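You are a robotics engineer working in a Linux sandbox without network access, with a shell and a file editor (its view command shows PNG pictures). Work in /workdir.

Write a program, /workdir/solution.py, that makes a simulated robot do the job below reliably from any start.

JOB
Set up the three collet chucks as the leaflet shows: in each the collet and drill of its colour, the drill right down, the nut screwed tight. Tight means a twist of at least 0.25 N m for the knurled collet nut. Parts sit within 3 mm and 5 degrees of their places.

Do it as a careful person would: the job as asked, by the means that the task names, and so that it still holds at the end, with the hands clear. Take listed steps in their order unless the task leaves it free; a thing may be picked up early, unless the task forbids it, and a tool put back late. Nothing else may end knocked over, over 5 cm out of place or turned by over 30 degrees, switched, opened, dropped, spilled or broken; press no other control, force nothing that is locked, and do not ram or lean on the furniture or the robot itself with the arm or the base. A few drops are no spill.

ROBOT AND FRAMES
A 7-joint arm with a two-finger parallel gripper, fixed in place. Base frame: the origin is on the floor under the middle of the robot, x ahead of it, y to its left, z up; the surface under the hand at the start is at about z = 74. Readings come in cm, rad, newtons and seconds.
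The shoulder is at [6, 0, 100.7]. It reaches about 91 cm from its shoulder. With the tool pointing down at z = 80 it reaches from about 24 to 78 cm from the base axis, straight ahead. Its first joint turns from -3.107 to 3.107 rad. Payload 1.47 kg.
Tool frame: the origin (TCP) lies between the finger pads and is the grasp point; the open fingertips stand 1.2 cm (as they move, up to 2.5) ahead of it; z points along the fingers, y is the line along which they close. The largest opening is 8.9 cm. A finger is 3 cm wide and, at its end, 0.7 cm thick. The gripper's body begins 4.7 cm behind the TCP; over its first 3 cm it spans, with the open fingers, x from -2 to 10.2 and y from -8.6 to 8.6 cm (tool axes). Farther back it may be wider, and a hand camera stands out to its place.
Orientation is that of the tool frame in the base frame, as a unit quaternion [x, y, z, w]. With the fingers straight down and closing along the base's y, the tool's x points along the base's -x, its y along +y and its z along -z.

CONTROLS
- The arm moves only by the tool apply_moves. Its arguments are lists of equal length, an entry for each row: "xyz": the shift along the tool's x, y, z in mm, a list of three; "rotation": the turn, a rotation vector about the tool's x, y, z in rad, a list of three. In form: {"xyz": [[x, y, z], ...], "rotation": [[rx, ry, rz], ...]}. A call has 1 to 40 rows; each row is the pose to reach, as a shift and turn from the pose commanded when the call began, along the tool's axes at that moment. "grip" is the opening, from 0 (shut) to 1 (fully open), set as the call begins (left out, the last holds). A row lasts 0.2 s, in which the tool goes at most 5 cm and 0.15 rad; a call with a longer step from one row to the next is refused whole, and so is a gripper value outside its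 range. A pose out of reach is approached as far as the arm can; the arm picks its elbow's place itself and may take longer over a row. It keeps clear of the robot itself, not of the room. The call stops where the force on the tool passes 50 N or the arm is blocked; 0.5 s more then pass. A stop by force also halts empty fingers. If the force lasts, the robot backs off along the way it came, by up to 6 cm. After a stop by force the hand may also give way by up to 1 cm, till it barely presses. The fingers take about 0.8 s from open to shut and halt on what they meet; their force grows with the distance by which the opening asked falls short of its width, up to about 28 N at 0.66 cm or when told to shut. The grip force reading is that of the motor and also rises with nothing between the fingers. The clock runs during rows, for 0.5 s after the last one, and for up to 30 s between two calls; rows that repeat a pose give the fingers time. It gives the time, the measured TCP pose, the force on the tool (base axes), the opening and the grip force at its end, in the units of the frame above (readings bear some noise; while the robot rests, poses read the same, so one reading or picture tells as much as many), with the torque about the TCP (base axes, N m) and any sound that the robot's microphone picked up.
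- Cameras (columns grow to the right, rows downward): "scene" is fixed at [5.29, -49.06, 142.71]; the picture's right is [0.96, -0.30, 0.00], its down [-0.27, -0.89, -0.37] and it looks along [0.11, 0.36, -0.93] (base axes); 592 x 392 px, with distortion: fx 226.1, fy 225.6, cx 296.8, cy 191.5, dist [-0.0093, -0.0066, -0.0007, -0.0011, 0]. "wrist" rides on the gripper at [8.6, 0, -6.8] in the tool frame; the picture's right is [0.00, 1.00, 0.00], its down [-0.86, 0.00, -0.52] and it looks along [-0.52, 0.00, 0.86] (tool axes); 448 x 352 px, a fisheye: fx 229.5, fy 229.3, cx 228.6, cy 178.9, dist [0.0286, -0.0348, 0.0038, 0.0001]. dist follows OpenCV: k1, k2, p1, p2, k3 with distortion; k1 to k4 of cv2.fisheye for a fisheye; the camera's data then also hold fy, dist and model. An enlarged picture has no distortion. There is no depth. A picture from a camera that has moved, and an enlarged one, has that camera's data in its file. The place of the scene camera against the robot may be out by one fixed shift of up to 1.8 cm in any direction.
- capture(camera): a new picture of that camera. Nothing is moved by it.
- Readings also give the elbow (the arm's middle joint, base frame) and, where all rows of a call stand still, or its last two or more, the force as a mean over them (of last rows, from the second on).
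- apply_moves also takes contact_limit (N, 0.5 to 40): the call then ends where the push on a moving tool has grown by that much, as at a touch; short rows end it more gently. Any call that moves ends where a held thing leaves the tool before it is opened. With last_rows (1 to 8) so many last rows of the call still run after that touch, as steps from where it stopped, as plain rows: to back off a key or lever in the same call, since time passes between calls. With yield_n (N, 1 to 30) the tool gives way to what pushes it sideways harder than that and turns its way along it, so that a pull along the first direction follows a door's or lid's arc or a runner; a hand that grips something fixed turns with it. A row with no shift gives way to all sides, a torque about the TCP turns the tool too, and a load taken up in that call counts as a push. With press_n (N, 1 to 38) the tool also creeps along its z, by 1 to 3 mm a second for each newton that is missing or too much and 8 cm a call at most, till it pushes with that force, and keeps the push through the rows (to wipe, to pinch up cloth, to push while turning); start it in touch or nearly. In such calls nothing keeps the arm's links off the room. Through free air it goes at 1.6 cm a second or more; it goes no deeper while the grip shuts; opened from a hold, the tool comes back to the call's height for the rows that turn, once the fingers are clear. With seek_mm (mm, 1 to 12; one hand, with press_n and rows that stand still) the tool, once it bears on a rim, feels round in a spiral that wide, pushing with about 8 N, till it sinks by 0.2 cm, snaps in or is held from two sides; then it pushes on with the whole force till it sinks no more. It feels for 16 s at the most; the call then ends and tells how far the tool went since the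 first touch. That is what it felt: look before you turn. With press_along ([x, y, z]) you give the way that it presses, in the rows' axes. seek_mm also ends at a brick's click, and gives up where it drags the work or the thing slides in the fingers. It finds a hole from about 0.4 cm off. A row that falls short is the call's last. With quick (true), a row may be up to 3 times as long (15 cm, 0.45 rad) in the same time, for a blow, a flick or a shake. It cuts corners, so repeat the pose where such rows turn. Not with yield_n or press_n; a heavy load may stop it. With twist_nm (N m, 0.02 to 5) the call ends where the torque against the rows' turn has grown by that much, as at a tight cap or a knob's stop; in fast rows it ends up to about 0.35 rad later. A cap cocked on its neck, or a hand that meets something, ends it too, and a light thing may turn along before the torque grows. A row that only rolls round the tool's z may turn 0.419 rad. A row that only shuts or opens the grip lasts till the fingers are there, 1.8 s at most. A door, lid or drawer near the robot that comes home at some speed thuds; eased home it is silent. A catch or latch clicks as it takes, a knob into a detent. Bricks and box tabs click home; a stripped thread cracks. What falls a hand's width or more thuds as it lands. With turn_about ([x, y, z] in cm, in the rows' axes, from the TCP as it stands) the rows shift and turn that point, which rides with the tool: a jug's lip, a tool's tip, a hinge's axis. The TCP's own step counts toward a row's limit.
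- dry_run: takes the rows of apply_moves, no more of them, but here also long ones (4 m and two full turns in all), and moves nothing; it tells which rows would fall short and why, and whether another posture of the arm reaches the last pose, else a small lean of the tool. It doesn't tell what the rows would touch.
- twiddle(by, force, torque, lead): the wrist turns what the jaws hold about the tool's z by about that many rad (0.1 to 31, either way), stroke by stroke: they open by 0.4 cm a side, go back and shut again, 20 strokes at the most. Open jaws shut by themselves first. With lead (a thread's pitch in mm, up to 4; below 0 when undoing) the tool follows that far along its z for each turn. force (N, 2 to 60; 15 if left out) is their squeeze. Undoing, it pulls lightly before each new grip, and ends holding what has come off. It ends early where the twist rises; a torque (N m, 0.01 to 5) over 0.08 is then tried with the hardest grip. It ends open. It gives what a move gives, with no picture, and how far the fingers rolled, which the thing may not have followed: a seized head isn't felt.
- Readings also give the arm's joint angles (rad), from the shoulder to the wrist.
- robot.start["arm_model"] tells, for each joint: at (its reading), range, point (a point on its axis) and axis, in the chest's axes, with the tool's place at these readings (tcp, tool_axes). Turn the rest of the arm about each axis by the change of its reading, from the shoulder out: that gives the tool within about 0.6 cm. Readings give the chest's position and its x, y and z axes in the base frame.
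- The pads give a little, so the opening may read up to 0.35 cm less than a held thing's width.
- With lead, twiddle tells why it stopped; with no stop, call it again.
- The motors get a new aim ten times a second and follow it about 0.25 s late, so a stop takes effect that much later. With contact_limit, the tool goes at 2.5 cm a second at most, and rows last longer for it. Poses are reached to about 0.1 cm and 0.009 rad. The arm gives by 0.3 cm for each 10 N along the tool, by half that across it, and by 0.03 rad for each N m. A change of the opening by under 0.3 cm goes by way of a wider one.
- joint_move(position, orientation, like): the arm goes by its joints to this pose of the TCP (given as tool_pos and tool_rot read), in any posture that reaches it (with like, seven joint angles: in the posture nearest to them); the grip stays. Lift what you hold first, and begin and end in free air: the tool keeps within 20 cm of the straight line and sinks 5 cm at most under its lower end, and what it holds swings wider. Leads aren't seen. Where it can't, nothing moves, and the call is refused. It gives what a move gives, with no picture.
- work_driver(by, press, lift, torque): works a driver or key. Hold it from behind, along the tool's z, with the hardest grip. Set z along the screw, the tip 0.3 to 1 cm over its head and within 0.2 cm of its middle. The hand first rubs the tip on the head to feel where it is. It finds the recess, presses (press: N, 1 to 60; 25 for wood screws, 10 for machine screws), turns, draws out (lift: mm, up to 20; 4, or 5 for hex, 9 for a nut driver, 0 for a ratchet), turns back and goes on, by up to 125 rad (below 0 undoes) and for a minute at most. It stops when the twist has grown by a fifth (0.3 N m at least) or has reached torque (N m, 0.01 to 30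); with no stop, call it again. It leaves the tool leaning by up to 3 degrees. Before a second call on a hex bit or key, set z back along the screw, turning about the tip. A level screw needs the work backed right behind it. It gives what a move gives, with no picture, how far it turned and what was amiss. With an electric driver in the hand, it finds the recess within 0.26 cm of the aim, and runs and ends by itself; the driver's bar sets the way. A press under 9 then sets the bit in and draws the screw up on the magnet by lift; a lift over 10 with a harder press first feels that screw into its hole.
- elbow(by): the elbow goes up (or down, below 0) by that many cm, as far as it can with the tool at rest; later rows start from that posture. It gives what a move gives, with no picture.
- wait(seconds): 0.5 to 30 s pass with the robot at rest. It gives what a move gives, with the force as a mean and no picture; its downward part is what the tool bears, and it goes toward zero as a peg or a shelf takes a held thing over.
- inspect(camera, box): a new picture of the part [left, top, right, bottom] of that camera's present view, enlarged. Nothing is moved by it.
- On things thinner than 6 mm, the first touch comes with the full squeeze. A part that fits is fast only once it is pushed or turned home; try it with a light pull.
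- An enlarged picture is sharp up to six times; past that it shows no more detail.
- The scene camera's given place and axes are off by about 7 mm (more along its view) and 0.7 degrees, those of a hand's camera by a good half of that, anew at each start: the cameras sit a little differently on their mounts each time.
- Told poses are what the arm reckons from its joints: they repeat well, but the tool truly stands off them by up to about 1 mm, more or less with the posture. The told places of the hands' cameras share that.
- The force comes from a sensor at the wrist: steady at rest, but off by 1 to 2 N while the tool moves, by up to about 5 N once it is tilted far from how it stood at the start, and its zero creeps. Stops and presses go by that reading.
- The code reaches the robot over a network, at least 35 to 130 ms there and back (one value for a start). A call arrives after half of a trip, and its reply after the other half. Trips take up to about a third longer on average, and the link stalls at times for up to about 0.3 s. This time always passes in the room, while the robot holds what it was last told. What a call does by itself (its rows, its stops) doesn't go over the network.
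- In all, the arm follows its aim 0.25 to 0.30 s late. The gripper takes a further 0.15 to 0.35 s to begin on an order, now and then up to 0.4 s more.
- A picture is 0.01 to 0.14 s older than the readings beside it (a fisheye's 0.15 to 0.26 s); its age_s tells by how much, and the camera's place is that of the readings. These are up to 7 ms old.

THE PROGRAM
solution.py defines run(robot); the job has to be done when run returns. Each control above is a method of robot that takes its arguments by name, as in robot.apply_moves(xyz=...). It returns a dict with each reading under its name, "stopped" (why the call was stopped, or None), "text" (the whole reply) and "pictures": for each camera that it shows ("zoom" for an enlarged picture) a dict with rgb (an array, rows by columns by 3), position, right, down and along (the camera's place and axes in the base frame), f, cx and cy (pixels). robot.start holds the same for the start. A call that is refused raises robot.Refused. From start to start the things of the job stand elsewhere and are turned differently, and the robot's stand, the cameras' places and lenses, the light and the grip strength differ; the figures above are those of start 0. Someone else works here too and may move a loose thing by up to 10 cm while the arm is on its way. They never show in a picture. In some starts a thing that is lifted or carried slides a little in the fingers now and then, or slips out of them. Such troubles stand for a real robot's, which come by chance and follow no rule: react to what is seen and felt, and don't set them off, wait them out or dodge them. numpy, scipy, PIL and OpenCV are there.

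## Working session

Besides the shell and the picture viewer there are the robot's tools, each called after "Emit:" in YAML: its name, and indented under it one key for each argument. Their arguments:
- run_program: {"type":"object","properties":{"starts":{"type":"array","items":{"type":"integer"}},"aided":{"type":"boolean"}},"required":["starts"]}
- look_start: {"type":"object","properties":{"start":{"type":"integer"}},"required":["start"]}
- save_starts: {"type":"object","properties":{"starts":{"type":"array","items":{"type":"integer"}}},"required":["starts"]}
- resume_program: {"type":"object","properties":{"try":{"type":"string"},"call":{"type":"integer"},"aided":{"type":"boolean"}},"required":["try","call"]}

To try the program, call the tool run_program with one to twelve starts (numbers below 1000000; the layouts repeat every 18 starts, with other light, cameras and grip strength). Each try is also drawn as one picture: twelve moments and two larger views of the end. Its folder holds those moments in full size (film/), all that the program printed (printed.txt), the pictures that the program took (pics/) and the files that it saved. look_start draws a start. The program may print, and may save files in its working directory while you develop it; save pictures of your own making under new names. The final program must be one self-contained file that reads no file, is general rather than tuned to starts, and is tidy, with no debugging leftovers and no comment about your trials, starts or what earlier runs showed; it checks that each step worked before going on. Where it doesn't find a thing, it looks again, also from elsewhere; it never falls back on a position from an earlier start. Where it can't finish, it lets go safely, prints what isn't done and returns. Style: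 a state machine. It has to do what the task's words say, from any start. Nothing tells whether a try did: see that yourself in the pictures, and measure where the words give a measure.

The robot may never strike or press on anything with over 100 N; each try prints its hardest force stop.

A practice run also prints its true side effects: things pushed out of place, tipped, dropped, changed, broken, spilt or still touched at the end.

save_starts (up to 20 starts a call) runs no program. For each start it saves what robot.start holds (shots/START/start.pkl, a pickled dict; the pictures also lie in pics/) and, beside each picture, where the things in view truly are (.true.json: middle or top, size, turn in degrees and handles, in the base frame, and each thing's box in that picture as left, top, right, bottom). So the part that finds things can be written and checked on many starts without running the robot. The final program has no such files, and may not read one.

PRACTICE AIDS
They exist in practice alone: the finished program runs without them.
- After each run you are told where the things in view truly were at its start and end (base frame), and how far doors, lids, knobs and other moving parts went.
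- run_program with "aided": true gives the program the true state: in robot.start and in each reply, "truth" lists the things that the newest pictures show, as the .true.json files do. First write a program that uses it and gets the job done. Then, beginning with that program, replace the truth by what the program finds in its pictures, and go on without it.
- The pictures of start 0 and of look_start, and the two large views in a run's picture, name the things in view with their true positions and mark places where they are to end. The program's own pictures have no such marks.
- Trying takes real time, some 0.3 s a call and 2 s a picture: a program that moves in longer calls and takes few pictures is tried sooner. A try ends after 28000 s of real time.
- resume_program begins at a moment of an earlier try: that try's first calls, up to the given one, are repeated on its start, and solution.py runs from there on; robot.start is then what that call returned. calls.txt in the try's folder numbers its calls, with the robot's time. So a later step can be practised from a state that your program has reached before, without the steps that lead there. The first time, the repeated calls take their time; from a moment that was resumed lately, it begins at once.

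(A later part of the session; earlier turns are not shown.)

```bash
cd /workdir && ls && wc -l src/*.py && cat src/00_head.py src/10_chain.py src/12_hand.py
```

```text
base.py
build.py
chk.py
chucks_rough.pkl
dev_collect.py
ed.py
ev.sh
fix34.npy
g1.py
g2.py
g3.py
g4.py
geo.py
lib.py
lm.py
mont.py
pics
runs
shots
solution.py
src
start0
t1.py
t2.py
t3.py
t4.py
t5.py
t6.py
t7.py
tri.py
  138 src/00_head.py
   58 src/10_chain.py
   50 src/12_hand.py
  157 src/20_view.py
   94 src/25_arm.py
  169 src/30_shapes.py
  109 src/40_world.py
  271 src/45_find.py
 1046 total
"""Sets up three collet chucks: collets in, drills in and right down, nuts on and tight.

Lengths are in mm, angles in rad, forces in N. A pose is a 4 x 4 matrix in the base frame.
Every part is a solid of revolution; its pose has the origin at its foot and z along its axis.
"""
import cv2
import numpy as np
from scipy import ndimage
from scipy.optimize import least_squares
from scipy.spatial.transform import Rotation

X, Y, Z = np.eye(3)
COLOURS = ("red", "yellow", "blue")


DBG = [print]  #D
def dbg(*a): DBG[0](*a)  #D
class GiveUp(Exception):
    """The job can't be taken any further."""


# ---------------------------------------------------------------- geometry

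def norm(v):
    return np.sqrt(np.einsum("...i,...i", v, v))


def unit(v):
    return v / np.maximum(norm(v), 1e-9)[..., None]


def wrap(angle):
    return (angle + np.pi) % (2 * np.pi) - np.pi


def bearing(v):
    return np.arctan2(v[..., 1], v[..., 0])


def heading(angle):
    return np.stack([np.cos(angle), np.sin(angle), np.zeros_like(angle, float)], -1)


def times(amount, v):
    return np.asarray(amount, float)[..., None] * v


def grid(*values):
    """All combinations of the values, as one flat array for each argument."""
    return [g.ravel().astype(float) for g in np.meshgrid(*values, indexing="ij")]


def turn(rotvec):
    rotvec = np.asarray(rotvec, float)
    return Rotation.from_rotvec(rotvec.reshape(-1, 3)).as_matrix().reshape(rotvec.shape + (3,))


def turn_vector(axes):
    return Rotation.from_matrix(axes.reshape(-1, 3, 3)).as_rotvec().reshape(axes.shape[:-1])


def pose(axes, origin):
    origin = np.asarray(origin, float)
    out = np.zeros(np.broadcast_shapes(axes.shape[:-2], origin.shape[:-1]) + (4, 4))
    out[..., :3, :3], out[..., :3, 3], out[..., 3, 3] = axes, origin, 1
    return out


def origin(frame):
    return frame[..., :3, 3]


def axis(frame, i=2):
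    return frame[..., :3, i]


def shifted(frame, shift):
    return pose(frame[..., :3, :3], origin(frame) + shift)


def swung(frame, angle, centre):
    """The frame turned about the vertical through centre."""
    spin = turn(times(angle, Z))
    return pose(spin, centre - spin @ centre) @ frame


def carry(frame, points):
    """Points (n, 3) given in the frame or frames, in the base frame."""
    return points @ np.swapaxes(frame[..., :3, :3], -1, -2) + frame[..., None, :3, 3]


def local(frame, points):
    """Points of the base frame, in one frame."""
    return (points - origin(frame)) @ frame[:3, :3]


def lean(direction):
    """The shortest rotation vector that takes straight up to the direction."""
    across = np.cross(Z, direction) + 1e-8 * X
    return times(np.arctan2(norm(across), direction[..., 2]), unit(across))


def standing(foot, direction=Z):
    return pose(turn(lean(direction)), foot)


def hand_axes(yaw, tilt=0.0):
    """Fingers down and the camera toward yaw; tilt swings the fingers that way and the camera up."""
    return turn(times(yaw, Z)) @ np.diag([1.0, -1.0, -1.0]) @ turn(times(tilt, Y))


def to_coords(hand):
    """Hand poses as x, y, z, lean about x and y, and yaw from the outward direction.

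    Paths are straight in these, so the wrist never turns through its stop."""
    swing = lean(-axis(hand))
    yaw = bearing(np.einsum("...ji,...j->...i", turn(swing), axis(hand, 0)))
    return np.concatenate([origin(hand), swing[..., :2], wrap(yaw - bearing(origin(hand)))[..., None]], -1)


def from_coords(c):
    swing = times(c[..., 3], X) + times(c[..., 4], Y)
    return pose(turn(swing) @ hand_axes(c[..., 5] + bearing(c)), c[..., :3])


def path_through(corners, pace, turn_pace, dwell=False):
    """Poses along the corners (corners, ..., 4, 4) after the first, at most pace and turn_pace apart."""
    coords = to_coords(np.array(corners))
    coords[..., 5] = np.unwrap(coords[..., 5], discont=5.9, axis=0)
    rows = []
    for a, b in zip(coords, coords[1:]):
        fine = from_coords(np.linspace(a, b, 7))
        turns = norm(turn_vector(np.swapaxes(fine[1:, ..., :3, :3], -1, -2) @ fine[:-1, ..., :3, :3]))
        count = int(max(norm((b - a)[..., :3]).max() / pace, 6 * turns.max() / turn_pace)) + 1
        rows.append(np.linspace(a, b, count + 1)[0 if dwell and rows else 1:])
    return from_coords(np.concatenate(rows))


# ---------------------------------------------------------------- the arm

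class Chain:
    """Kinematics of the arm, for many postures at once."""

    def __init__(self, start):
        model = start["arm_model"]
        chest = pose(np.array(start["chest axes"]).T, np.array(start["chest position"]) * 10)
        self.at = np.array(model["at"])
        self.low, self.high = np.array(model["range"]).T
        self.points = carry(chest, np.array(model["point"]) * 10)
        self.axes = unit(np.array(model["axis"]) @ chest[:3, :3].T)
        self.tool = chest @ pose(np.array(model["tool_axes"]).T, np.array(model["tcp"]) * 10)
        self.skews = [np.cross(np.eye(3), a) for a in self.axes]
        self.shoulder = self.points[1]
        bent = self.at + times(np.linspace(self.low[3], self.high[3], 100) - self.at[3], np.eye(7)[3])
        spans = norm(self.forward(bent)[1][:, 5] - self.shoulder)
        self.span, self.low[3] = spans.max(), bent[spans.argmax(), 3] + 0.15
        self.wrist = local(self.tool, self.points[5])

    def slack(self, hands):
        """How far the arm is from full stretch at each hand pose."""
        shoulder = np.einsum("...ij,...i->...j", hands[..., :3, :3], self.shoulder - origin(hands))
        return self.span - np.hypot(norm(shoulder[..., :2]) - norm(self.wrist[:2]), shoulder[..., 2] - self.wrist[2])

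    def forward(self, joints):
        """Tool poses, and a point and the direction of every joint's axis."""
        count = len(joints)
        axes, shift = np.tile(np.eye(3), (count, 1, 1)), np.zeros((count, 3))
        points, directions = np.empty((2, count, 7, 3))
        angle = (joints - self.at)[:, :, None, None]
        for i, skew in enumerate(self.skews):
            points[:, i], directions[:, i] = axes @ self.points[i] + shift, axes @ self.axes[i]
            axes = axes @ (np.eye(3) + np.sin(angle[:, i]) * skew + (1 - np.cos(angle[:, i])) * (skew @ skew))
            shift = points[:, i] - axes @ self.points[i]
        return pose(axes, shift) @ self.tool, points, directions

    def reach(self, joints, goals, steps=3, weights=1.0):
        """Least joint motion toward the goals: the joints, the miss in mm and the joints' places."""
        for step in range(steps + 1):
            tool, points, directions = self.forward(joints)
            twist = turn_vector(goals[:, :3, :3] @ np.swapaxes(tool[:, :3, :3], 1, 2))
            miss = np.hstack([origin(goals) - origin(tool), 300 * twist])
            if step == steps:
                return joints, norm(miss), points
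            rates = np.concatenate([np.cross(directions, origin(tool)[:, None] - points), 300 * directions], 2)
            used = times(weights, rates)
            pull = np.linalg.solve(np.swapaxes(rates, 1, 2) @ used + 25 * np.eye(6), miss[..., None])
            change = (used @ pull)[..., 0]
            change /= np.maximum(1, np.abs(change).max(1, keepdims=True) / 0.4)
            joints = np.clip(joints + change, self.low + 0.08, self.high - 0.08)

    def upright(self, hand):
        """The posture for a downward hand with the elbow straight above the arm's line."""
        seed = [bearing(origin(hand) - self.shoulder), 0, 0, 1.6, 0, 1.5, -to_coords(hand)[5]]
        return self.reach(np.array([seed]), hand[None], 25, [1, 1, 0, 1, 1, 1, 1])[0][0]


FULL_OPENING = 88.9
PAD_HALF_WIDTH = 15.0
PAD_LENGTH = 37.0


def fingertip(opening):
    """How far the fingertips stand ahead of the TCP; they swing on 55 mm links."""
    return np.sqrt(55.0 ** 2 - (opening / 2 - 9) ** 2) - 30.1


def beads(start, end, radius, xs=(0,)):
    """Rows (x, y, z, radius) of spheres along a line, repeated at the offsets xs."""
    start, end = np.array(start, float), np.array(end, float)
    line = np.linspace(start, end, int(np.ceil(norm(end - start) / (1.4 * radius))) + 1)
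    return np.vstack([np.c_[line + x * X, np.full(len(line), radius)] for x in xs])


def hand_spheres(opening):
    """The hand in tool axes, as rows of x, y, z, radius and the extra room that the sphere is given."""
    pad, tip = opening / 2, fingertip(opening)
    root, joint = np.array([0, 35, -90.9]), np.array([0, pad + 26, tip - 61])
    knuckle = root + 0.85 * turn(-0.52 * X) @ (joint - root)
    inner = joint + [0, -15, 15]
    ends = np.vstack([
        beads([-13, pad + 2, tip - 2], [13, pad + 2, tip - 2], 2.4),
        beads([-13, pad + 5, tip - 2], [13, pad + 5, tip - 2], 2.4),
        beads([0, pad + 3.8, tip - 7], [0, pad + 4.5, tip - 18], 4.2, (-11, -4, 4, 11)),
        beads([0, pad + 6, tip - 25], [0, pad + 7, tip - 33], 6.5, (-9, 0, 9))])
    links = np.vstack([
        beads(inner + [0, 0, 5], joint, 8.5, (-8, 8)),
        beads(inner, [0, 20, -75.9], 8.5, (-10, 10)),
        beads(joint, knuckle, 8.5, (-6, 6)),
        beads(knuckle, root, 10, (-5, 5))])
    body = np.vstack([
        beads([0, -17, -50], [0, 17, -50], 4.2, (-17, 17)),
        beads([0, -34, -55], [0, 34, -55], 10, (-11, 11)),
        beads([0, -36, -72], [0, 36, -72], 14, (-11, 11)),
        beads([0, -36, -92], [0, 36, -92], 18, (-11, 11)),
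        beads([0, -26, -112], [0, 26, -112], 25, (-10, 10)),
        beads([0, -48, -138], [0, 48, -138], 18),
        beads([0, 0, -145], [0, 0, -260], 46),
        beads([-46, -7, -93], [-46, 7, -93], 18),
        beads([-45, -7, -112], [-45, 7, -112], 17),
        beads([40, 0, -125], [75, 0, -98], 13),
        beads([91, -5, -80], [91, 5, -80], 22)])
    mirror = [1, -1, 1, 1]
    groups = (np.vstack([ends, ends * mirror]), 0.0), (np.vstack([links, links * mirror, body]), 3.0)
    return np.vstack([np.c_[g, np.full(len(g), room)] for g, room in groups])
```

```bash
cd /workdir && cat src/20_view.py src/25_arm.py
```

```text
# ---------------------------------------------------------------- pictures

EDGE_DIRECTIONS = 12

PAINTS = {
    "red": lambda light, green, warm: ramp(warm, 0.35, 0.65) * ramp(green, -0.25, -0.4),
    "yellow": lambda light, green, warm: ramp(warm, 0.6, 1.0) * ramp(green, 0.06, 0.18),
    "blue": lambda light, green, warm: ramp(warm, -0.45, -0.7),
    "wood": lambda light, green, warm: ramp(warm, 0.4, 0.6) * ramp(abs(green + 0.08), 0.25, 0.15),
    "bench": lambda light, green, warm: (ramp(abs(green), 0.1, 0.05) * ramp(abs(warm), 0.33, 0.2)
                                         * ramp(light, -1.2, -0.9)),
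    "paper": lambda light, green, warm: ramp(green, -0.08, -0.14) * ramp(light, 0.0, 0.3) * ramp(warm, 0.55, 0.4),
    "plate": lambda light, green, warm: ramp(green, -0.06, -0.12) * ramp(light, 0.1, -0.15) * ramp(warm, 0.05, -0.1),
    "dark": lambda light, green, warm: (np.maximum(ramp(green, -0.06, -0.12), ramp(light, -0.9, -1.2))
                                        * ramp(light, 0.1, -0.2) * ramp(abs(warm), 0.65, 0.45)),
    "black": lambda light, green, warm: ramp(light, -1.35, -1.7),
}


def ramp(value, zero, one):
    return np.clip((value - zero) / (one - zero), 0, 1)


def blur(image, sigma):
    return cv2.GaussianBlur(image, (0, 0), sigma)


def sample(image, pixels):
    """The image's values at any array of pixels; zero outside it."""
    flat = pixels.reshape(-1, 2).astype(np.float32)
    block = np.pad(flat, ((0, 256 - len(flat) % 256), (0, 0))).reshape(-1, 256, 2)
    values = cv2.remap(image, block, None, cv2.INTER_LINEAR).reshape((-1,) + image.shape[2:])
    return values[:len(flat)].reshape(pixels.shape[:-1] + image.shape[2:])


class View:
    """A picture with its camera. mount is the camera's true pose in its told one."""

    def __init__(self, picture, mount=np.eye(4), hand=None, opening=FULL_OPENING, tone=None):
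        self.rgb = picture["rgb"].astype(np.float32)
        self.size = np.array(self.rgb.shape[1::-1])
        self.focal = np.array([picture["f"], picture.get("fy", picture["f"])])
        self.centre = np.array([picture["cx"], picture["cy"]])
        self.dist = picture.get("dist")
        self.fisheye = picture.get("model") == "fisheye"
        axes = np.array([picture["right"], picture["down"], picture["along"]]).T
        self.told = pose(axes, np.array(picture["position"]) * 10)
        self.pose = self.told @ mount
        self.hand, self.opening = hand, opening
        self.cache = {}
        self.tone = self.bench_tone() if tone is None else tone

    def lens(self, points):
        """Pixels of points given in the camera's axes."""
        if self.fisheye:
            reach = np.maximum(norm(points[..., :2]), 1e-9)
            angle = np.minimum(np.arctan2(reach, points[..., 2]), 1.6)
            flat = times(angle * np.polyval([*self.dist[::-1], 1], angle ** 2) / reach, points[..., :2])
        else:
            flat = points[..., :2] / np.maximum(points[..., 2:], 1e-3)
            if self.dist is not None:
                square = np.minimum(norm(flat) ** 2, 3)
                flat = times(1 + square * (self.dist[0] + square * self.dist[1]), flat)
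        return flat * self.focal.astype(flat.dtype) + self.centre.astype(flat.dtype)

    def project(self, points):
        return self.lens(local(self.pose, points))

    def rays(self, pixels):
        flat = (pixels - self.centre) / self.focal
        angles = np.linspace(0, 1.5, 400)
        reach = (self.lens(times(np.sin(angles), X) + times(np.cos(angles), Z))[:, 0] - self.centre[0]) / self.focal[0]
        angle = np.interp(norm(flat), reach, angles)
        return np.concatenate([times(np.sin(angle), unit(flat)), np.cos(angle)[..., None]], -1) @ self.pose[:3, :3].T

    def on_level(self, pixels, height):
        rays, eye = self.rays(pixels), origin(self.pose)
        return eye + times((height - eye[2]) / np.minimum(rays[..., 2], -1e-3), rays)

    def scale(self, point):
        """Pixels per mm at the point."""
        across = turn(lean(unit(point - origin(self.pose))))[:, :2].T
        return np.sqrt(abs(np.linalg.det(self.project(point + across) - self.project(point)))) + 1e-6

    def open_pixels(self):
        """1 where the picture shows the room, 0 where it shows the hand or the rim of the lens."""
        if "open" not in self.cache:
            pixels = np.dstack(np.meshgrid(*[np.arange(1.5, n, 4) for n in self.size]))
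            rays = self.rays(pixels)
            clear = rays @ axis(self.pose) > np.cos(1.02)
            if self.hand is not None:
                spheres = hand_spheres(self.opening)
                toward = carry(self.hand, spheres[:, :3]) - origin(self.pose)
                apart = norm(toward) > spheres[:, 3] + 35
                edge = norm(toward) ** 2 - (spheres[:, 3] + 0.02 * norm(toward)) ** 2
                clear &= (rays @ toward[apart].T < np.sqrt(edge[apart])).all(-1)
            self.cache["open"] = cv2.resize(clear.astype(np.float32), tuple(self.size))
        return self.cache["open"]

    def shows(self, points):
        return sample(self.open_pixels(), self.project(points)) > 0.9

    def cover(self, solids, grow=0):
        """Mask of the pixels that convex solids, given by their corners, take up."""
        mask = np.zeros(self.rgb.shape[:2], np.uint8)
        for corners in solids:
            ahead = corners[local(self.pose, corners)[:, 2] > 10]
            if len(ahead) > 2:
                cv2.fillConvexPoly(mask, cv2.convexHull(np.round(self.project(ahead)).astype(np.int32)), 1)
        return cv2.dilate(mask, np.ones((2 * grow + 1,) * 2, np.uint8)) > 0

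    def edge_distances(self):
        """Pixels to the nearest edge, one map for each direction of edge, stacked from top to bottom."""
        if "edges" not in self.cache:
            level = blur(np.sqrt(self.rgb + 10), 0.9)
            gx, gy = cv2.Sobel(level, -1, 1, 0), cv2.Sobel(level, -1, 0, 1)
            xx, yy, xy = (gx * gx).sum(2), (gy * gy).sum(2), (gx * gy).sum(2)
            strength, normal = np.sqrt(xx + yy), 0.5 * np.arctan2(blur(2 * xy, 1.0), blur(xx - yy, 1.0))
            pixels = np.dstack(np.meshgrid(*[np.arange(n) for n in self.size]))
            step = heading(normal)[..., :2]
            crest = (strength >= sample(strength, pixels + step)) & (strength >= sample(strength, pixels - step))
            crest &= strength > 3.0 * np.percentile(strength, 35)
            maps = []
            for k in range(EDGE_DIRECTIONS):
                along = np.abs(np.cos(normal - k * np.pi / EDGE_DIRECTIONS)) < 0.3
                maps.append(cv2.distanceTransform((~(crest & along)).astype(np.uint8), cv2.DIST_L2, 5))
            nearest = np.minimum(np.vstack(maps), 100)
            self.cache["edges"] = np.dstack([nearest, np.tile(self.open_pixels(), (EDGE_DIRECTIONS, 1))])
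        return self.cache["edges"]

    def edge_match(self, pixels, tangents, slack):
        """How well an edge runs along each tangent (0 to 1), and whether the picture shows that pixel."""
        layer = np.round(bearing(tangents) * (EDGE_DIRECTIONS / np.pi)) % EDGE_DIRECTIONS
        inside = (pixels[..., 1] > 0) & (pixels[..., 1] < self.size[1] - 1)
        stacked = np.stack([pixels[..., 0], pixels[..., 1] + layer * int(self.size[1])], -1)
        found = sample(self.edge_distances(), stacked)
        return 1 / (1 + (found[..., 0] / slack) ** 2), found[..., 1] * inside

    def tones(self):
        """Brightness, greenness and warmth of every pixel, on a log scale."""
        r, g, b = np.moveaxis(np.log(blur(self.rgb, 0.8) + 8), 2, 0)
        return np.dstack([(r + g + b) / 3, g - (r + b) / 2, r - b])

    def bench_tone(self):
        """The tones of the green bench top, against which all of this camera's colours are judged."""
        tones = blur(self.tones(), 2.0)[self.open_pixels() > 0.9]
        greenest = np.percentile(tones[:, 1], 94)
        return np.median(tones[np.abs(tones[:, 1] - greenest) < 0.04], 0)

    def paint(self, name):
        """How much each pixel looks like the named surface (0 to 1), beside open_pixels."""
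        if name not in self.cache:
            share = PAINTS[name](*np.moveaxis(self.tones() - self.tone, 2, 0))
            self.cache[name] = np.dstack([share * self.open_pixels(), self.open_pixels()]).astype(np.float32)
        return self.cache[name]


# ---------------------------------------------------------------- driving the robot

class Arm:
    """Moves the hand through poses of the base frame and keeps the latest readings."""

    SCATTER = np.diag([0.45] * 3 + [0.003] * 3) ** 2

    def __init__(self, robot):
        self.robot, self.chain = robot, Chain(robot.start)
        self.read(robot.start)
        self.aim, self.doubt = self.hand, self.SCATTER

    def read(self, reply):
        self.hand = pose(Rotation.from_quat(reply["tool_rot"]).as_matrix(), np.array(reply["tool_pos"]) * 10)
        self.joints, self.opening = np.array(reply["joint angles"]), reply["width"] * 10
        self.force, self.torque = np.array(reply["contact_force"]), np.array(reply["torque"])
        self.stopped = reply["stopped"]

    def follow(self, poses, opening=None, **options):
        """Runs the poses as rows. True if none of them was stopped."""
        if opening is not None:
            options["grip"] = min(opening / FULL_OPENING, 1.0)
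        for first in range(0, len(poses), 40):
            batch = np.array(poses[first:first + 40])
            rows = np.linalg.inv(self.aim) @ batch
            self.read(self.robot.apply_moves(xyz=origin(rows).tolist(),
                                             rotation=turn_vector(rows[:, :3, :3]).tolist(), **options))
            self.reckon(batch[-1], bool(self.stopped) or "press_n" in options or "yield_n" in options)
            if self.stopped:
                return False
        return True

    def reckon(self, asked, diverted):
        """Rows count from the commanded pose, which is never told: it is filtered from the readings."""
        if diverted or norm(origin(asked) - origin(self.hand)) > 8:
            self.aim, self.doubt = self.hand, 4 * self.SCATTER
            return
        lever = np.eye(6)
        lever[:3, 3:] = np.cross(np.eye(3), origin(asked) - origin(self.aim)).T
        doubt = lever @ self.doubt @ lever.T + 0.02 * self.SCATTER
        gain = doubt @ np.linalg.inv(doubt + self.SCATTER * (1 + (norm(self.force) / 4) ** 2))
        miss = np.r_[origin(self.hand) - origin(asked), turn_vector(self.hand[:3, :3] @ asked[:3, :3].T)]
        shift, twist = (gain @ miss).reshape(2, 3)
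        self.aim, self.doubt = pose(turn(twist) @ asked[:3, :3], origin(asked) + shift), doubt - gain @ doubt

    def move(self, *corners, pace=45.0, **options):
        return self.follow(path_through([self.aim, *corners], pace, 0.14, dwell=True), **options)

    def feel(self, *corners, force=5.0):
        """Moves slowly, as far as a touch. True if nothing was touched."""
        return self.follow(path_through([self.aim, *corners], 4.5, 0.1), contact_limit=force)

    def grip(self, opening):
        return self.follow([self.aim], opening)

    def unwind(self, hand):
        """Goes to a pose in free air by the joints, ending with the elbow up."""
        self.read(self.robot.joint_move(position=(origin(hand) / 10).tolist(), like=self.chain.upright(hand).tolist(),
                                        orientation=Rotation.from_matrix(hand[:3, :3]).as_quat().tolist()))
        self.doubt = 0.1 * self.SCATTER
        self.reckon(hand, bool(self.stopped))


class Eyes:
    """The two cameras."""

    def __init__(self, robot, arm):
        self.robot, self.arm = robot, arm
        self.mount, self.tone = np.eye(4), None
        self.lens = self.wide()
        self.on_hand = np.linalg.inv(arm.hand) @ self.lens.told

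    def overview(self):
        return View(self.robot.capture(camera="scene")["pictures"]["scene"], hand=self.arm.hand)

    def wide(self):
        return self.from_hand(self.robot.capture(camera="wrist")["pictures"]["wrist"])

    def enlarged(self, box):
        return self.from_hand(self.robot.inspect(camera="wrist", box=[int(edge) for edge in box])["pictures"]["zoom"])

    def close_up(self, points, margin=12.0):
        """An enlarged picture of the points and of margin mm round them."""
        around = (np.atleast_2d(points)[:, None] + margin * np.vstack([np.eye(3), -np.eye(3)])).reshape(-1, 3)
        pixels = self.lens.lens(local(self.arm.hand @ self.on_hand @ self.mount, around))
        pixels = np.clip(pixels, 0, self.lens.size)
        half = np.maximum(np.ptp(pixels, axis=0) / 2, 38)
        middle = np.clip((pixels.min(0) + pixels.max(0)) / 2, half, self.lens.size - half)
        return self.enlarged([*(middle - half), *(middle + half)])

    def from_hand(self, picture):
        return View(picture, self.mount, self.arm.hand, self.arm.opening, self.tone)
```

```bash
cd /workdir && cat src/30_shapes.py src/40_world.py
```

```text
# ---------------------------------------------------------------- the parts and how they look

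RING = np.linspace(-np.pi, np.pi, 24, endpoint=False)


class Shape:
    """A solid of revolution.

    outline: corners (radius, height, how plainly the corner shows as a circle), from the foot to the top.
    patches: (radius, height, radius, height, paint, gain per mm2 where it shows, gain where it doesn't).
    anchor: the height of the point by which it is sought. sides: the heights between which it can be gripped.
    """

    def __init__(self, outline, patches, anchor, sides=None):
        corners = np.array(outline, float)
        self.radius, self.height = corners[:, 0].max(), corners[:, 1].max()
        self.anchor, self.sides = anchor, sides
        normals = self.normals(corners[:-1], corners[1:])
        self.rings = np.c_[corners, np.vstack([normals[:1], normals]), np.vstack([normals, normals[-1:]])]
        self.rings = self.rings[corners[:, 2] > 0].astype(np.float32)
        self.flanks = np.vstack([self.strips(a, b, 4.0) for a, b, n in zip(corners, corners[1:], normals) if n[0] > 0])
        self.patches = [(self.strips(np.array(p[:2]), np.array(p[2:4]), min(1.6 / max(map(abs, p[5:])), 9)), *p[4:])
                        for p in patches]

    @staticmethod
    def normals(start, end):
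        return unit(np.stack([np.maximum(end[..., 1] - start[..., 1], 0), start[..., 0] - end[..., 0]], -1))

    def strips(self, start, end, width):
        """A face cut into strips: rows of radius, height, normal and the strip's extent."""
        count = int(np.ceil(norm(end[:2] - start[:2]) / width))
        step = (end[:2] - start[:2]) / count
        return np.array([[*(start[:2] + (i + 0.5) * step), *self.normals(start, end), *step] for i in range(count)],
                        np.float32)

    def evidence(self, view, anchors, axes, slack, above):
        """For each placing: the length of outline in view, how much of it shows, and each patch's two areas."""
        up = (axes @ view.pose[:3, :3]).astype(np.float32)
        foot = local(view.pose, anchors).astype(np.float32) - self.anchor * up
        high = -(foot * up).sum(1)
        near = -foot - high[:, None] * up
        out, high = np.maximum(norm(near), 1e-3)[:, None, None], high[:, None, None]
        basis = np.stack([unit(near), np.cross(up, unit(near)), up], 1)[:, None]
        scale = float(view.scale(anchors.mean(0)))
        cos, sin = np.cos(RING, dtype=np.float32), np.sin(RING, dtype=np.float32)

        def pixels(r, h, cos, sin):
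            return view.lens(np.stack(np.broadcast_arrays(r * cos, r * sin, h), -1) @ basis + foot[:, None, None])

        def facing(r, h, outward, upward, cos):
            return outward * (out * cos - r) + upward * (high - h)

        r, h, weight, *normals = self.rings.T[:, :, None]
        ring = pixels(r, h, cos, sin)
        seen = np.maximum(facing(r, h, *normals[:2], cos), facing(r, h, *normals[2:], cos)) > 0
        lines = [(ring, (np.roll(ring, 1, 2) - np.roll(ring, -1, 2)) / 2, weight * seen * (h > above))]
        r, h, outward, upward, dr, dh = self.flanks.T[:, :, None]
        limb = np.clip((r - upward * (high - h) / outward) / out, -1, 1)
        aside = np.sqrt(1 - limb ** 2) * np.array([-1, 1], np.float32)
        low, top = pixels(r - dr / 2, h - dh / 2, limb, aside), pixels(r + dr / 2, h + dh / 2, limb, aside)
        lines.append(((low + top) / 2, top - low, (np.abs(limb) < 1) * (h > above)))
        length = matched = 0
        for points, tangents, weight in lines:
            match, shown = view.edge_match(points, tangents, max(slack * scale, 1.2))
            weight = weight * shown * norm(tangents) / scale
            length, matched = length + weight.sum((1, 2)), matched + (weight * match).sum((1, 2))
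        areas = []
        for strips, paint, _, _ in self.patches:
            r, h, outward, upward, dr, dh = strips.T[:, :, None]
            slant = np.maximum(facing(r, h, outward, upward, cos[::2]), 0) / np.hypot(out, high - h)
            area = slant * (h > above) * np.hypot(dr, dh) * r * (4 * np.pi / len(RING))
            found = sample(view.paint(paint), pixels(r, h, cos[::2], sin[::2]))
            areas.append((area[..., None] * found).sum((1, 2)))
        return length, matched, areas

    def score(self, views, placings, slack=0.5, above=-np.inf):
        """How well the views bear out each placing: a row of the anchor's place and the axis."""
        total = 0
        for view in views:
            length, matched, areas = self.evidence(view, placings[:, :3], unit(placings[:, 3:]), slack, above)
            total = total + matched - 0.3 * length
            for area, (_, _, present, absent) in zip(areas, self.patches):
                total = total + present * area[:, 0] + absent * (area[:, 1] - area[:, 0])
        return total

    def quality(self, views, frame, above=-np.inf):
        """The share of the outline that shows at this pose, lowered where the first patch's paint is missing."""
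        placing = self.placing(frame)[None]
        found = [self.evidence(view, placing[:, :3], placing[:, 3:], 0.8, above) for view in views]
        outline = sum(f[1][0] for f in found) / (sum(f[0][0] for f in found) + 10)
        if not self.patches or not found:
            return outline
        painted, area = sum(f[2][0][0] for f in found)
        return outline * ramp((painted + 3) / (area + 3), 0.1, 0.45)

    def placing(self, frame):
        return np.concatenate([origin(frame) + self.anchor * axis(frame), axis(frame)], -1)

    def frame(self, placing):
        return standing(placing[..., :3] - self.anchor * unit(placing[..., 3:]), unit(placing[..., 3:]))

    def fit(self, views, placings, spreads, above=-np.inf, pull=0.0, rounds=9):
        """Refines each placing within its spread; pull is the price of straying by one spread."""
        placings = np.atleast_2d(placings)
        spreads = np.broadcast_to(spreads, placings.shape) + 1e-4
        coarse = max(spreads[:, :3].max() / 2, 0.5)

        def score(trials, progress):
            strayed = (((trials - placings[:, None]) / spreads[:, None]) ** 2).sum(2)
            slack = coarse * (0.5 / coarse) ** min(1.4 * progress, 1)
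            return self.score(views, trials.reshape(-1, 6), slack, above).reshape(strayed.shape) - pull * strayed

        best, scores = climb(score, placings, spreads, rounds)
        return self.frame(best), scores


def climb(score, starts, spreads, rounds=9, count=50):
    """Cross-entropy search from each start. Gives the best trial of each and its score."""
    rng = np.random.default_rng(0)
    mean = best = np.array(starts, float)
    spreads = np.broadcast_to(spreads, mean.shape)
    variance = spreads[:, :, None] ** 2 * np.eye(mean.shape[1])
    for step in range(rounds):
        noise = rng.normal(size=(len(mean), count, mean.shape[1]))
        trials = mean[:, None] + noise @ np.swapaxes(np.linalg.cholesky(variance), 1, 2)
        trials[:, 0], trials[:, 1] = mean, best
        scores = score(trials, step / (rounds - 1))
        elite = np.take_along_axis(trials, np.argsort(-scores)[:, :count // 7, None], 1)
        offsets = elite - (mean + elite.mean(1))[:, None] / 2
        variance = 0.25 * variance + 0.75 * np.swapaxes(offsets, 1, 2) @ offsets / elite.shape[1]
        mean, best = elite.mean(1), elite[:, 0]
    return best, scores.max(1)


def collet_shape(colour, bore):
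    r = bore / 2 + 0.15
    outline = [(r, 0, 1), (10.5, 0, 0.3), (13, 5, 0.2), (13, 26.3, 1), (13, 36, 1), (10.5, 41, 0.7),
               (r + 1.15, 41, 0.5), (r, 39.5, 1)]
    patches = [(13, 26.3, 13, 36, colour, 0.4, -0.4), (13, 12, 13, 24, colour, -0.15, 0)]
    return Shape(outline, patches, 31.0, (5, 36))


def drill_shape(colour, diameter, length):
    r = diameter / 2
    outline = [(0, 0, 0), (r - 1.2, 0, 0.5), (r, 1.2, 0.5), (r, 44, 1), (r, 52, 1), (r, length - 0.6 * r, 0.5),
               (0, length, 0)]
    patches = [(r + 0.3, 44, r + 0.3, 52, colour, 0.8, -0.8), (r, 30, r, 42, colour, -0.5, 0),
               (r, 54, r, 66, colour, -0.5, 0), (0.8 * r, 0, 0.8 * r, length, "bench", -0.04, 0.02)]
    return Shape(outline, patches, 48.0, (2, length - 0.6 * r))


NUT = Shape([(18.5, 0, 1), (22.8, 0, 1), (23, 25, 0.7), (19.8, 29, 0.7), (7.3, 29, 2)],
            [(22, 1, 22, 27, "dark", 0.03, -0.08), (19, 29, 9, 29, "dark", 0.03, -0.08),
             (9, 0, 19, 0, "dark", 0.03, -0.08), (17, 29, 9, 29, "black", -0.1, 0), (9, 0, 17, 0, "black", 0.04, -0.06)],
            14.5, (1, 25))
CHUCK = Shape([(17.8, -12.6, 0.5), (17.8, -1.6, 1), (16.6, 0, 1), (14.2, 0, 1), (13.2, -1.8, 1)], [], 0.0)

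DRILL_SIZES = {"red": (8, 94), "yellow": (10, 106), "blue": (12, 116)}
BENCH_HEIGHT = 740.0
COLLET_HEIGHT = 41.0
RIM_HEIGHT = 96.3           # of a chuck's rim over the bench
CHUCK_PITCH = 77.5
SEAT_DEPTH = 24.0           # from the rim down to the floor on which collet and drill stand
NUT_START = 2.7             # from the rim down to the foot of a nut that lies on the thread
NUT_END = 7.4               # the same for a nut that bears on the collet
THREAD_PITCH = 1.5
STAND_FLOOR = 6.0           # of the stand's holes over the bench


# ---------------------------------------------------------------- the bench and what stands on it

class Solid:
    """A box, or a cylinder along its z, about the frame's origin. room is the extra distance kept from it."""

    def __init__(self, frame, half, is_round=False, room=0.0):
        self.frame, self.half, self.is_round, self.room = frame, np.array(half, float), is_round, room
        x, y, z = grid([-1, 1], [-1, 1], [-1, 1])
        if is_round:
            angle, z = grid(RING[::2], [-1, 1])
            x, y = np.cos(angle), np.sin(angle)
        self.corners = carry(frame, np.c_[x, y, z] * self.half)

    def distance(self, points):
        beyond = np.abs(local(self.frame, points))
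        if self.is_round:
            beyond = np.stack([norm(beyond[..., :2]), beyond[..., 2]], -1)
        beyond -= self.half[-beyond.shape[-1]:]
        return norm(np.maximum(beyond, 0)) + np.minimum(beyond.max(-1), 0)


def block(frame, half_length, half_width, low, high, is_round=False, room=0.0):
    return Solid(shifted(frame, axis(frame) * (low + high) / 2), [half_length, half_width, (high - low) / 2],
                 is_round, room)


def drum(frame, radius, low, high):
    return block(frame, radius, radius, low, high, True)


def clearance(solids, centres, radii, enough=25.0):
    """The least gap between the solids and each set of spheres (sets, spheres, 3), up to enough."""
    points = centres.reshape(-1, 3)
    radii = np.broadcast_to(radii, centres.shape[:-1]).ravel()
    low, high = (points.T - radii).astype(np.float32), (points.T + radii).astype(np.float32)
    gaps = np.full(len(points), enough)
    for solid in solids:
        least, most = solid.corners.min(0) - enough - solid.room, solid.corners.max(0) + enough + solid.room
        near = np.flatnonzero(low[2] < most[2])
        for i in (0, 1):
            near = near[(low[i, near] < most[i]) & (high[i, near] > least[i])]
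        gaps[near] = np.minimum(gaps[near], solid.distance(points[near]) - radii[near] - solid.room)
    return gaps.reshape(centres.shape[:-1]).min(-1)


def sheet(xs, ys, zs):
    return np.stack(grid(xs, ys, zs), 1)


def border(half_length, half_width):
    return np.vstack([sheet(np.linspace(-half_length, half_length, 9), [-half_width, half_width], [0]),
                      sheet([-half_length, half_length], np.linspace(-half_width, half_width, 7), [0])])


LEAFLET_SLOPE = turn(1.035 * X)
LEAFLET_HALF_WIDTH, LEAFLET_LENGTH = 211.0, 304.0

# Points on and round each large thing, with the paint that they should show; x runs along it, y to its back.
PLATE_MARKS = [(np.vstack([sheet(np.linspace(-112, 112, 9), [-35, 35], [42]),
                           sheet([-140, -128, 128, 140], np.linspace(-40, 40, 5), [6])]), "plate"),
               (sheet([-100, -55, -22, 22, 55, 100], [-15, 15], [60]), "dark"),
               (border(153, 53), "bench"), (border(175, 75), "bench")]
STAND_MARKS = [(sheet([-82, -70, -28, 28, 70, 82], [-27, -14, 14, 27], [2, 30]), "wood"),
               (border(90, 35), "bench")]
LEAFLET_MARKS = [(sheet(np.linspace(-206, 206, 9), [4, 12], [0]) @ LEAFLET_SLOPE.T, "paper"),
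                 (sheet([-206, 206], np.linspace(10, 290, 9), [0]) @ LEAFLET_SLOPE.T, "paper"),
                 (sheet(np.linspace(-206, 206, 9), [-5, -14], [0]), "bench"),
                 (sheet([-219, 219], np.linspace(0, 120, 7), [0]) @ LEAFLET_SLOPE.T, "bench")]


def find_fixture(marks, views, centre, reach):
    """The frame in which the marks suit the views best, within reach of centre, and how well (0 to 1)."""
    def frames(places):
        return pose(turn(times(places[..., 2], Z)), centre + times(places[..., 0], X) + times(places[..., 1], Y))

    def share(points, paint):
        found = sum(sample(view.paint(paint), view.project(points)) for view in views)
        return (found[..., 0] + 0.06) / (found[..., 1] + 0.2)

    def score(places, _=None):
        placed = frames(places)
        return np.prod([share(carry(placed, points), paint).mean(-1) for points, paint in marks], 0) ** (1 / len(marks))

    steps = np.arange(-reach, reach, 14)
    spots = sheet(steps, steps, [0])
    inner = share(centre + spots[:, None] + sheet([-22, 0, 22], [-22, 0, 22], [15]), marks[0][1]).mean(1)
    outer = share(centre + spots[:, None] + 110 * heading(RING[::2]), "bench").mean(1)
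    edge = share(centre + spots + 10 * Z, marks[0][1])
    spots = spots[np.argsort(-np.minimum(inner, 0.6) * np.minimum(outer, 0.55) * (1 + edge))[:400]]
    places = (spots[:, None] + times(RING, Z)).reshape(-1, 3)
    best, scores = climb(score, places[np.argsort(-score(places))[:8]], [10, 10, 0.1])
    return frames(best[scores.argmax()]), scores.max()


def find_bench(views, plate):
    """The green top on which the plate is bolted square, as a solid."""
    steps = np.arange(-900, 900, 4.0)
    spots = sheet(steps, steps, [0]).reshape(len(steps), len(steps), 3)
    found = sum(sample(view.paint("bench"), view.project(carry(plate, spots))) for view in views)
    labels, _ = ndimage.label(ndimage.binary_opening(found[..., 0] > 0.7 * found[..., 1] + 0.1, iterations=5))
    nearby = labels[norm(spots) < 250]
    if not nearby.any():
        return None
    top = labels == np.bincount(nearby[nearby > 0]).argmax()
    (left, right), (front, back) = [steps[top.sum(i) > 0.15 * top.sum(i).max()][[0, -1]] for i in (1, 0)]
    middle = plate @ standing([(left + right) / 2, (front + back) / 2, 0])
    return block(middle, (right - left) / 2 + 2, (back - front) / 2 + 2, -300, 0)
```

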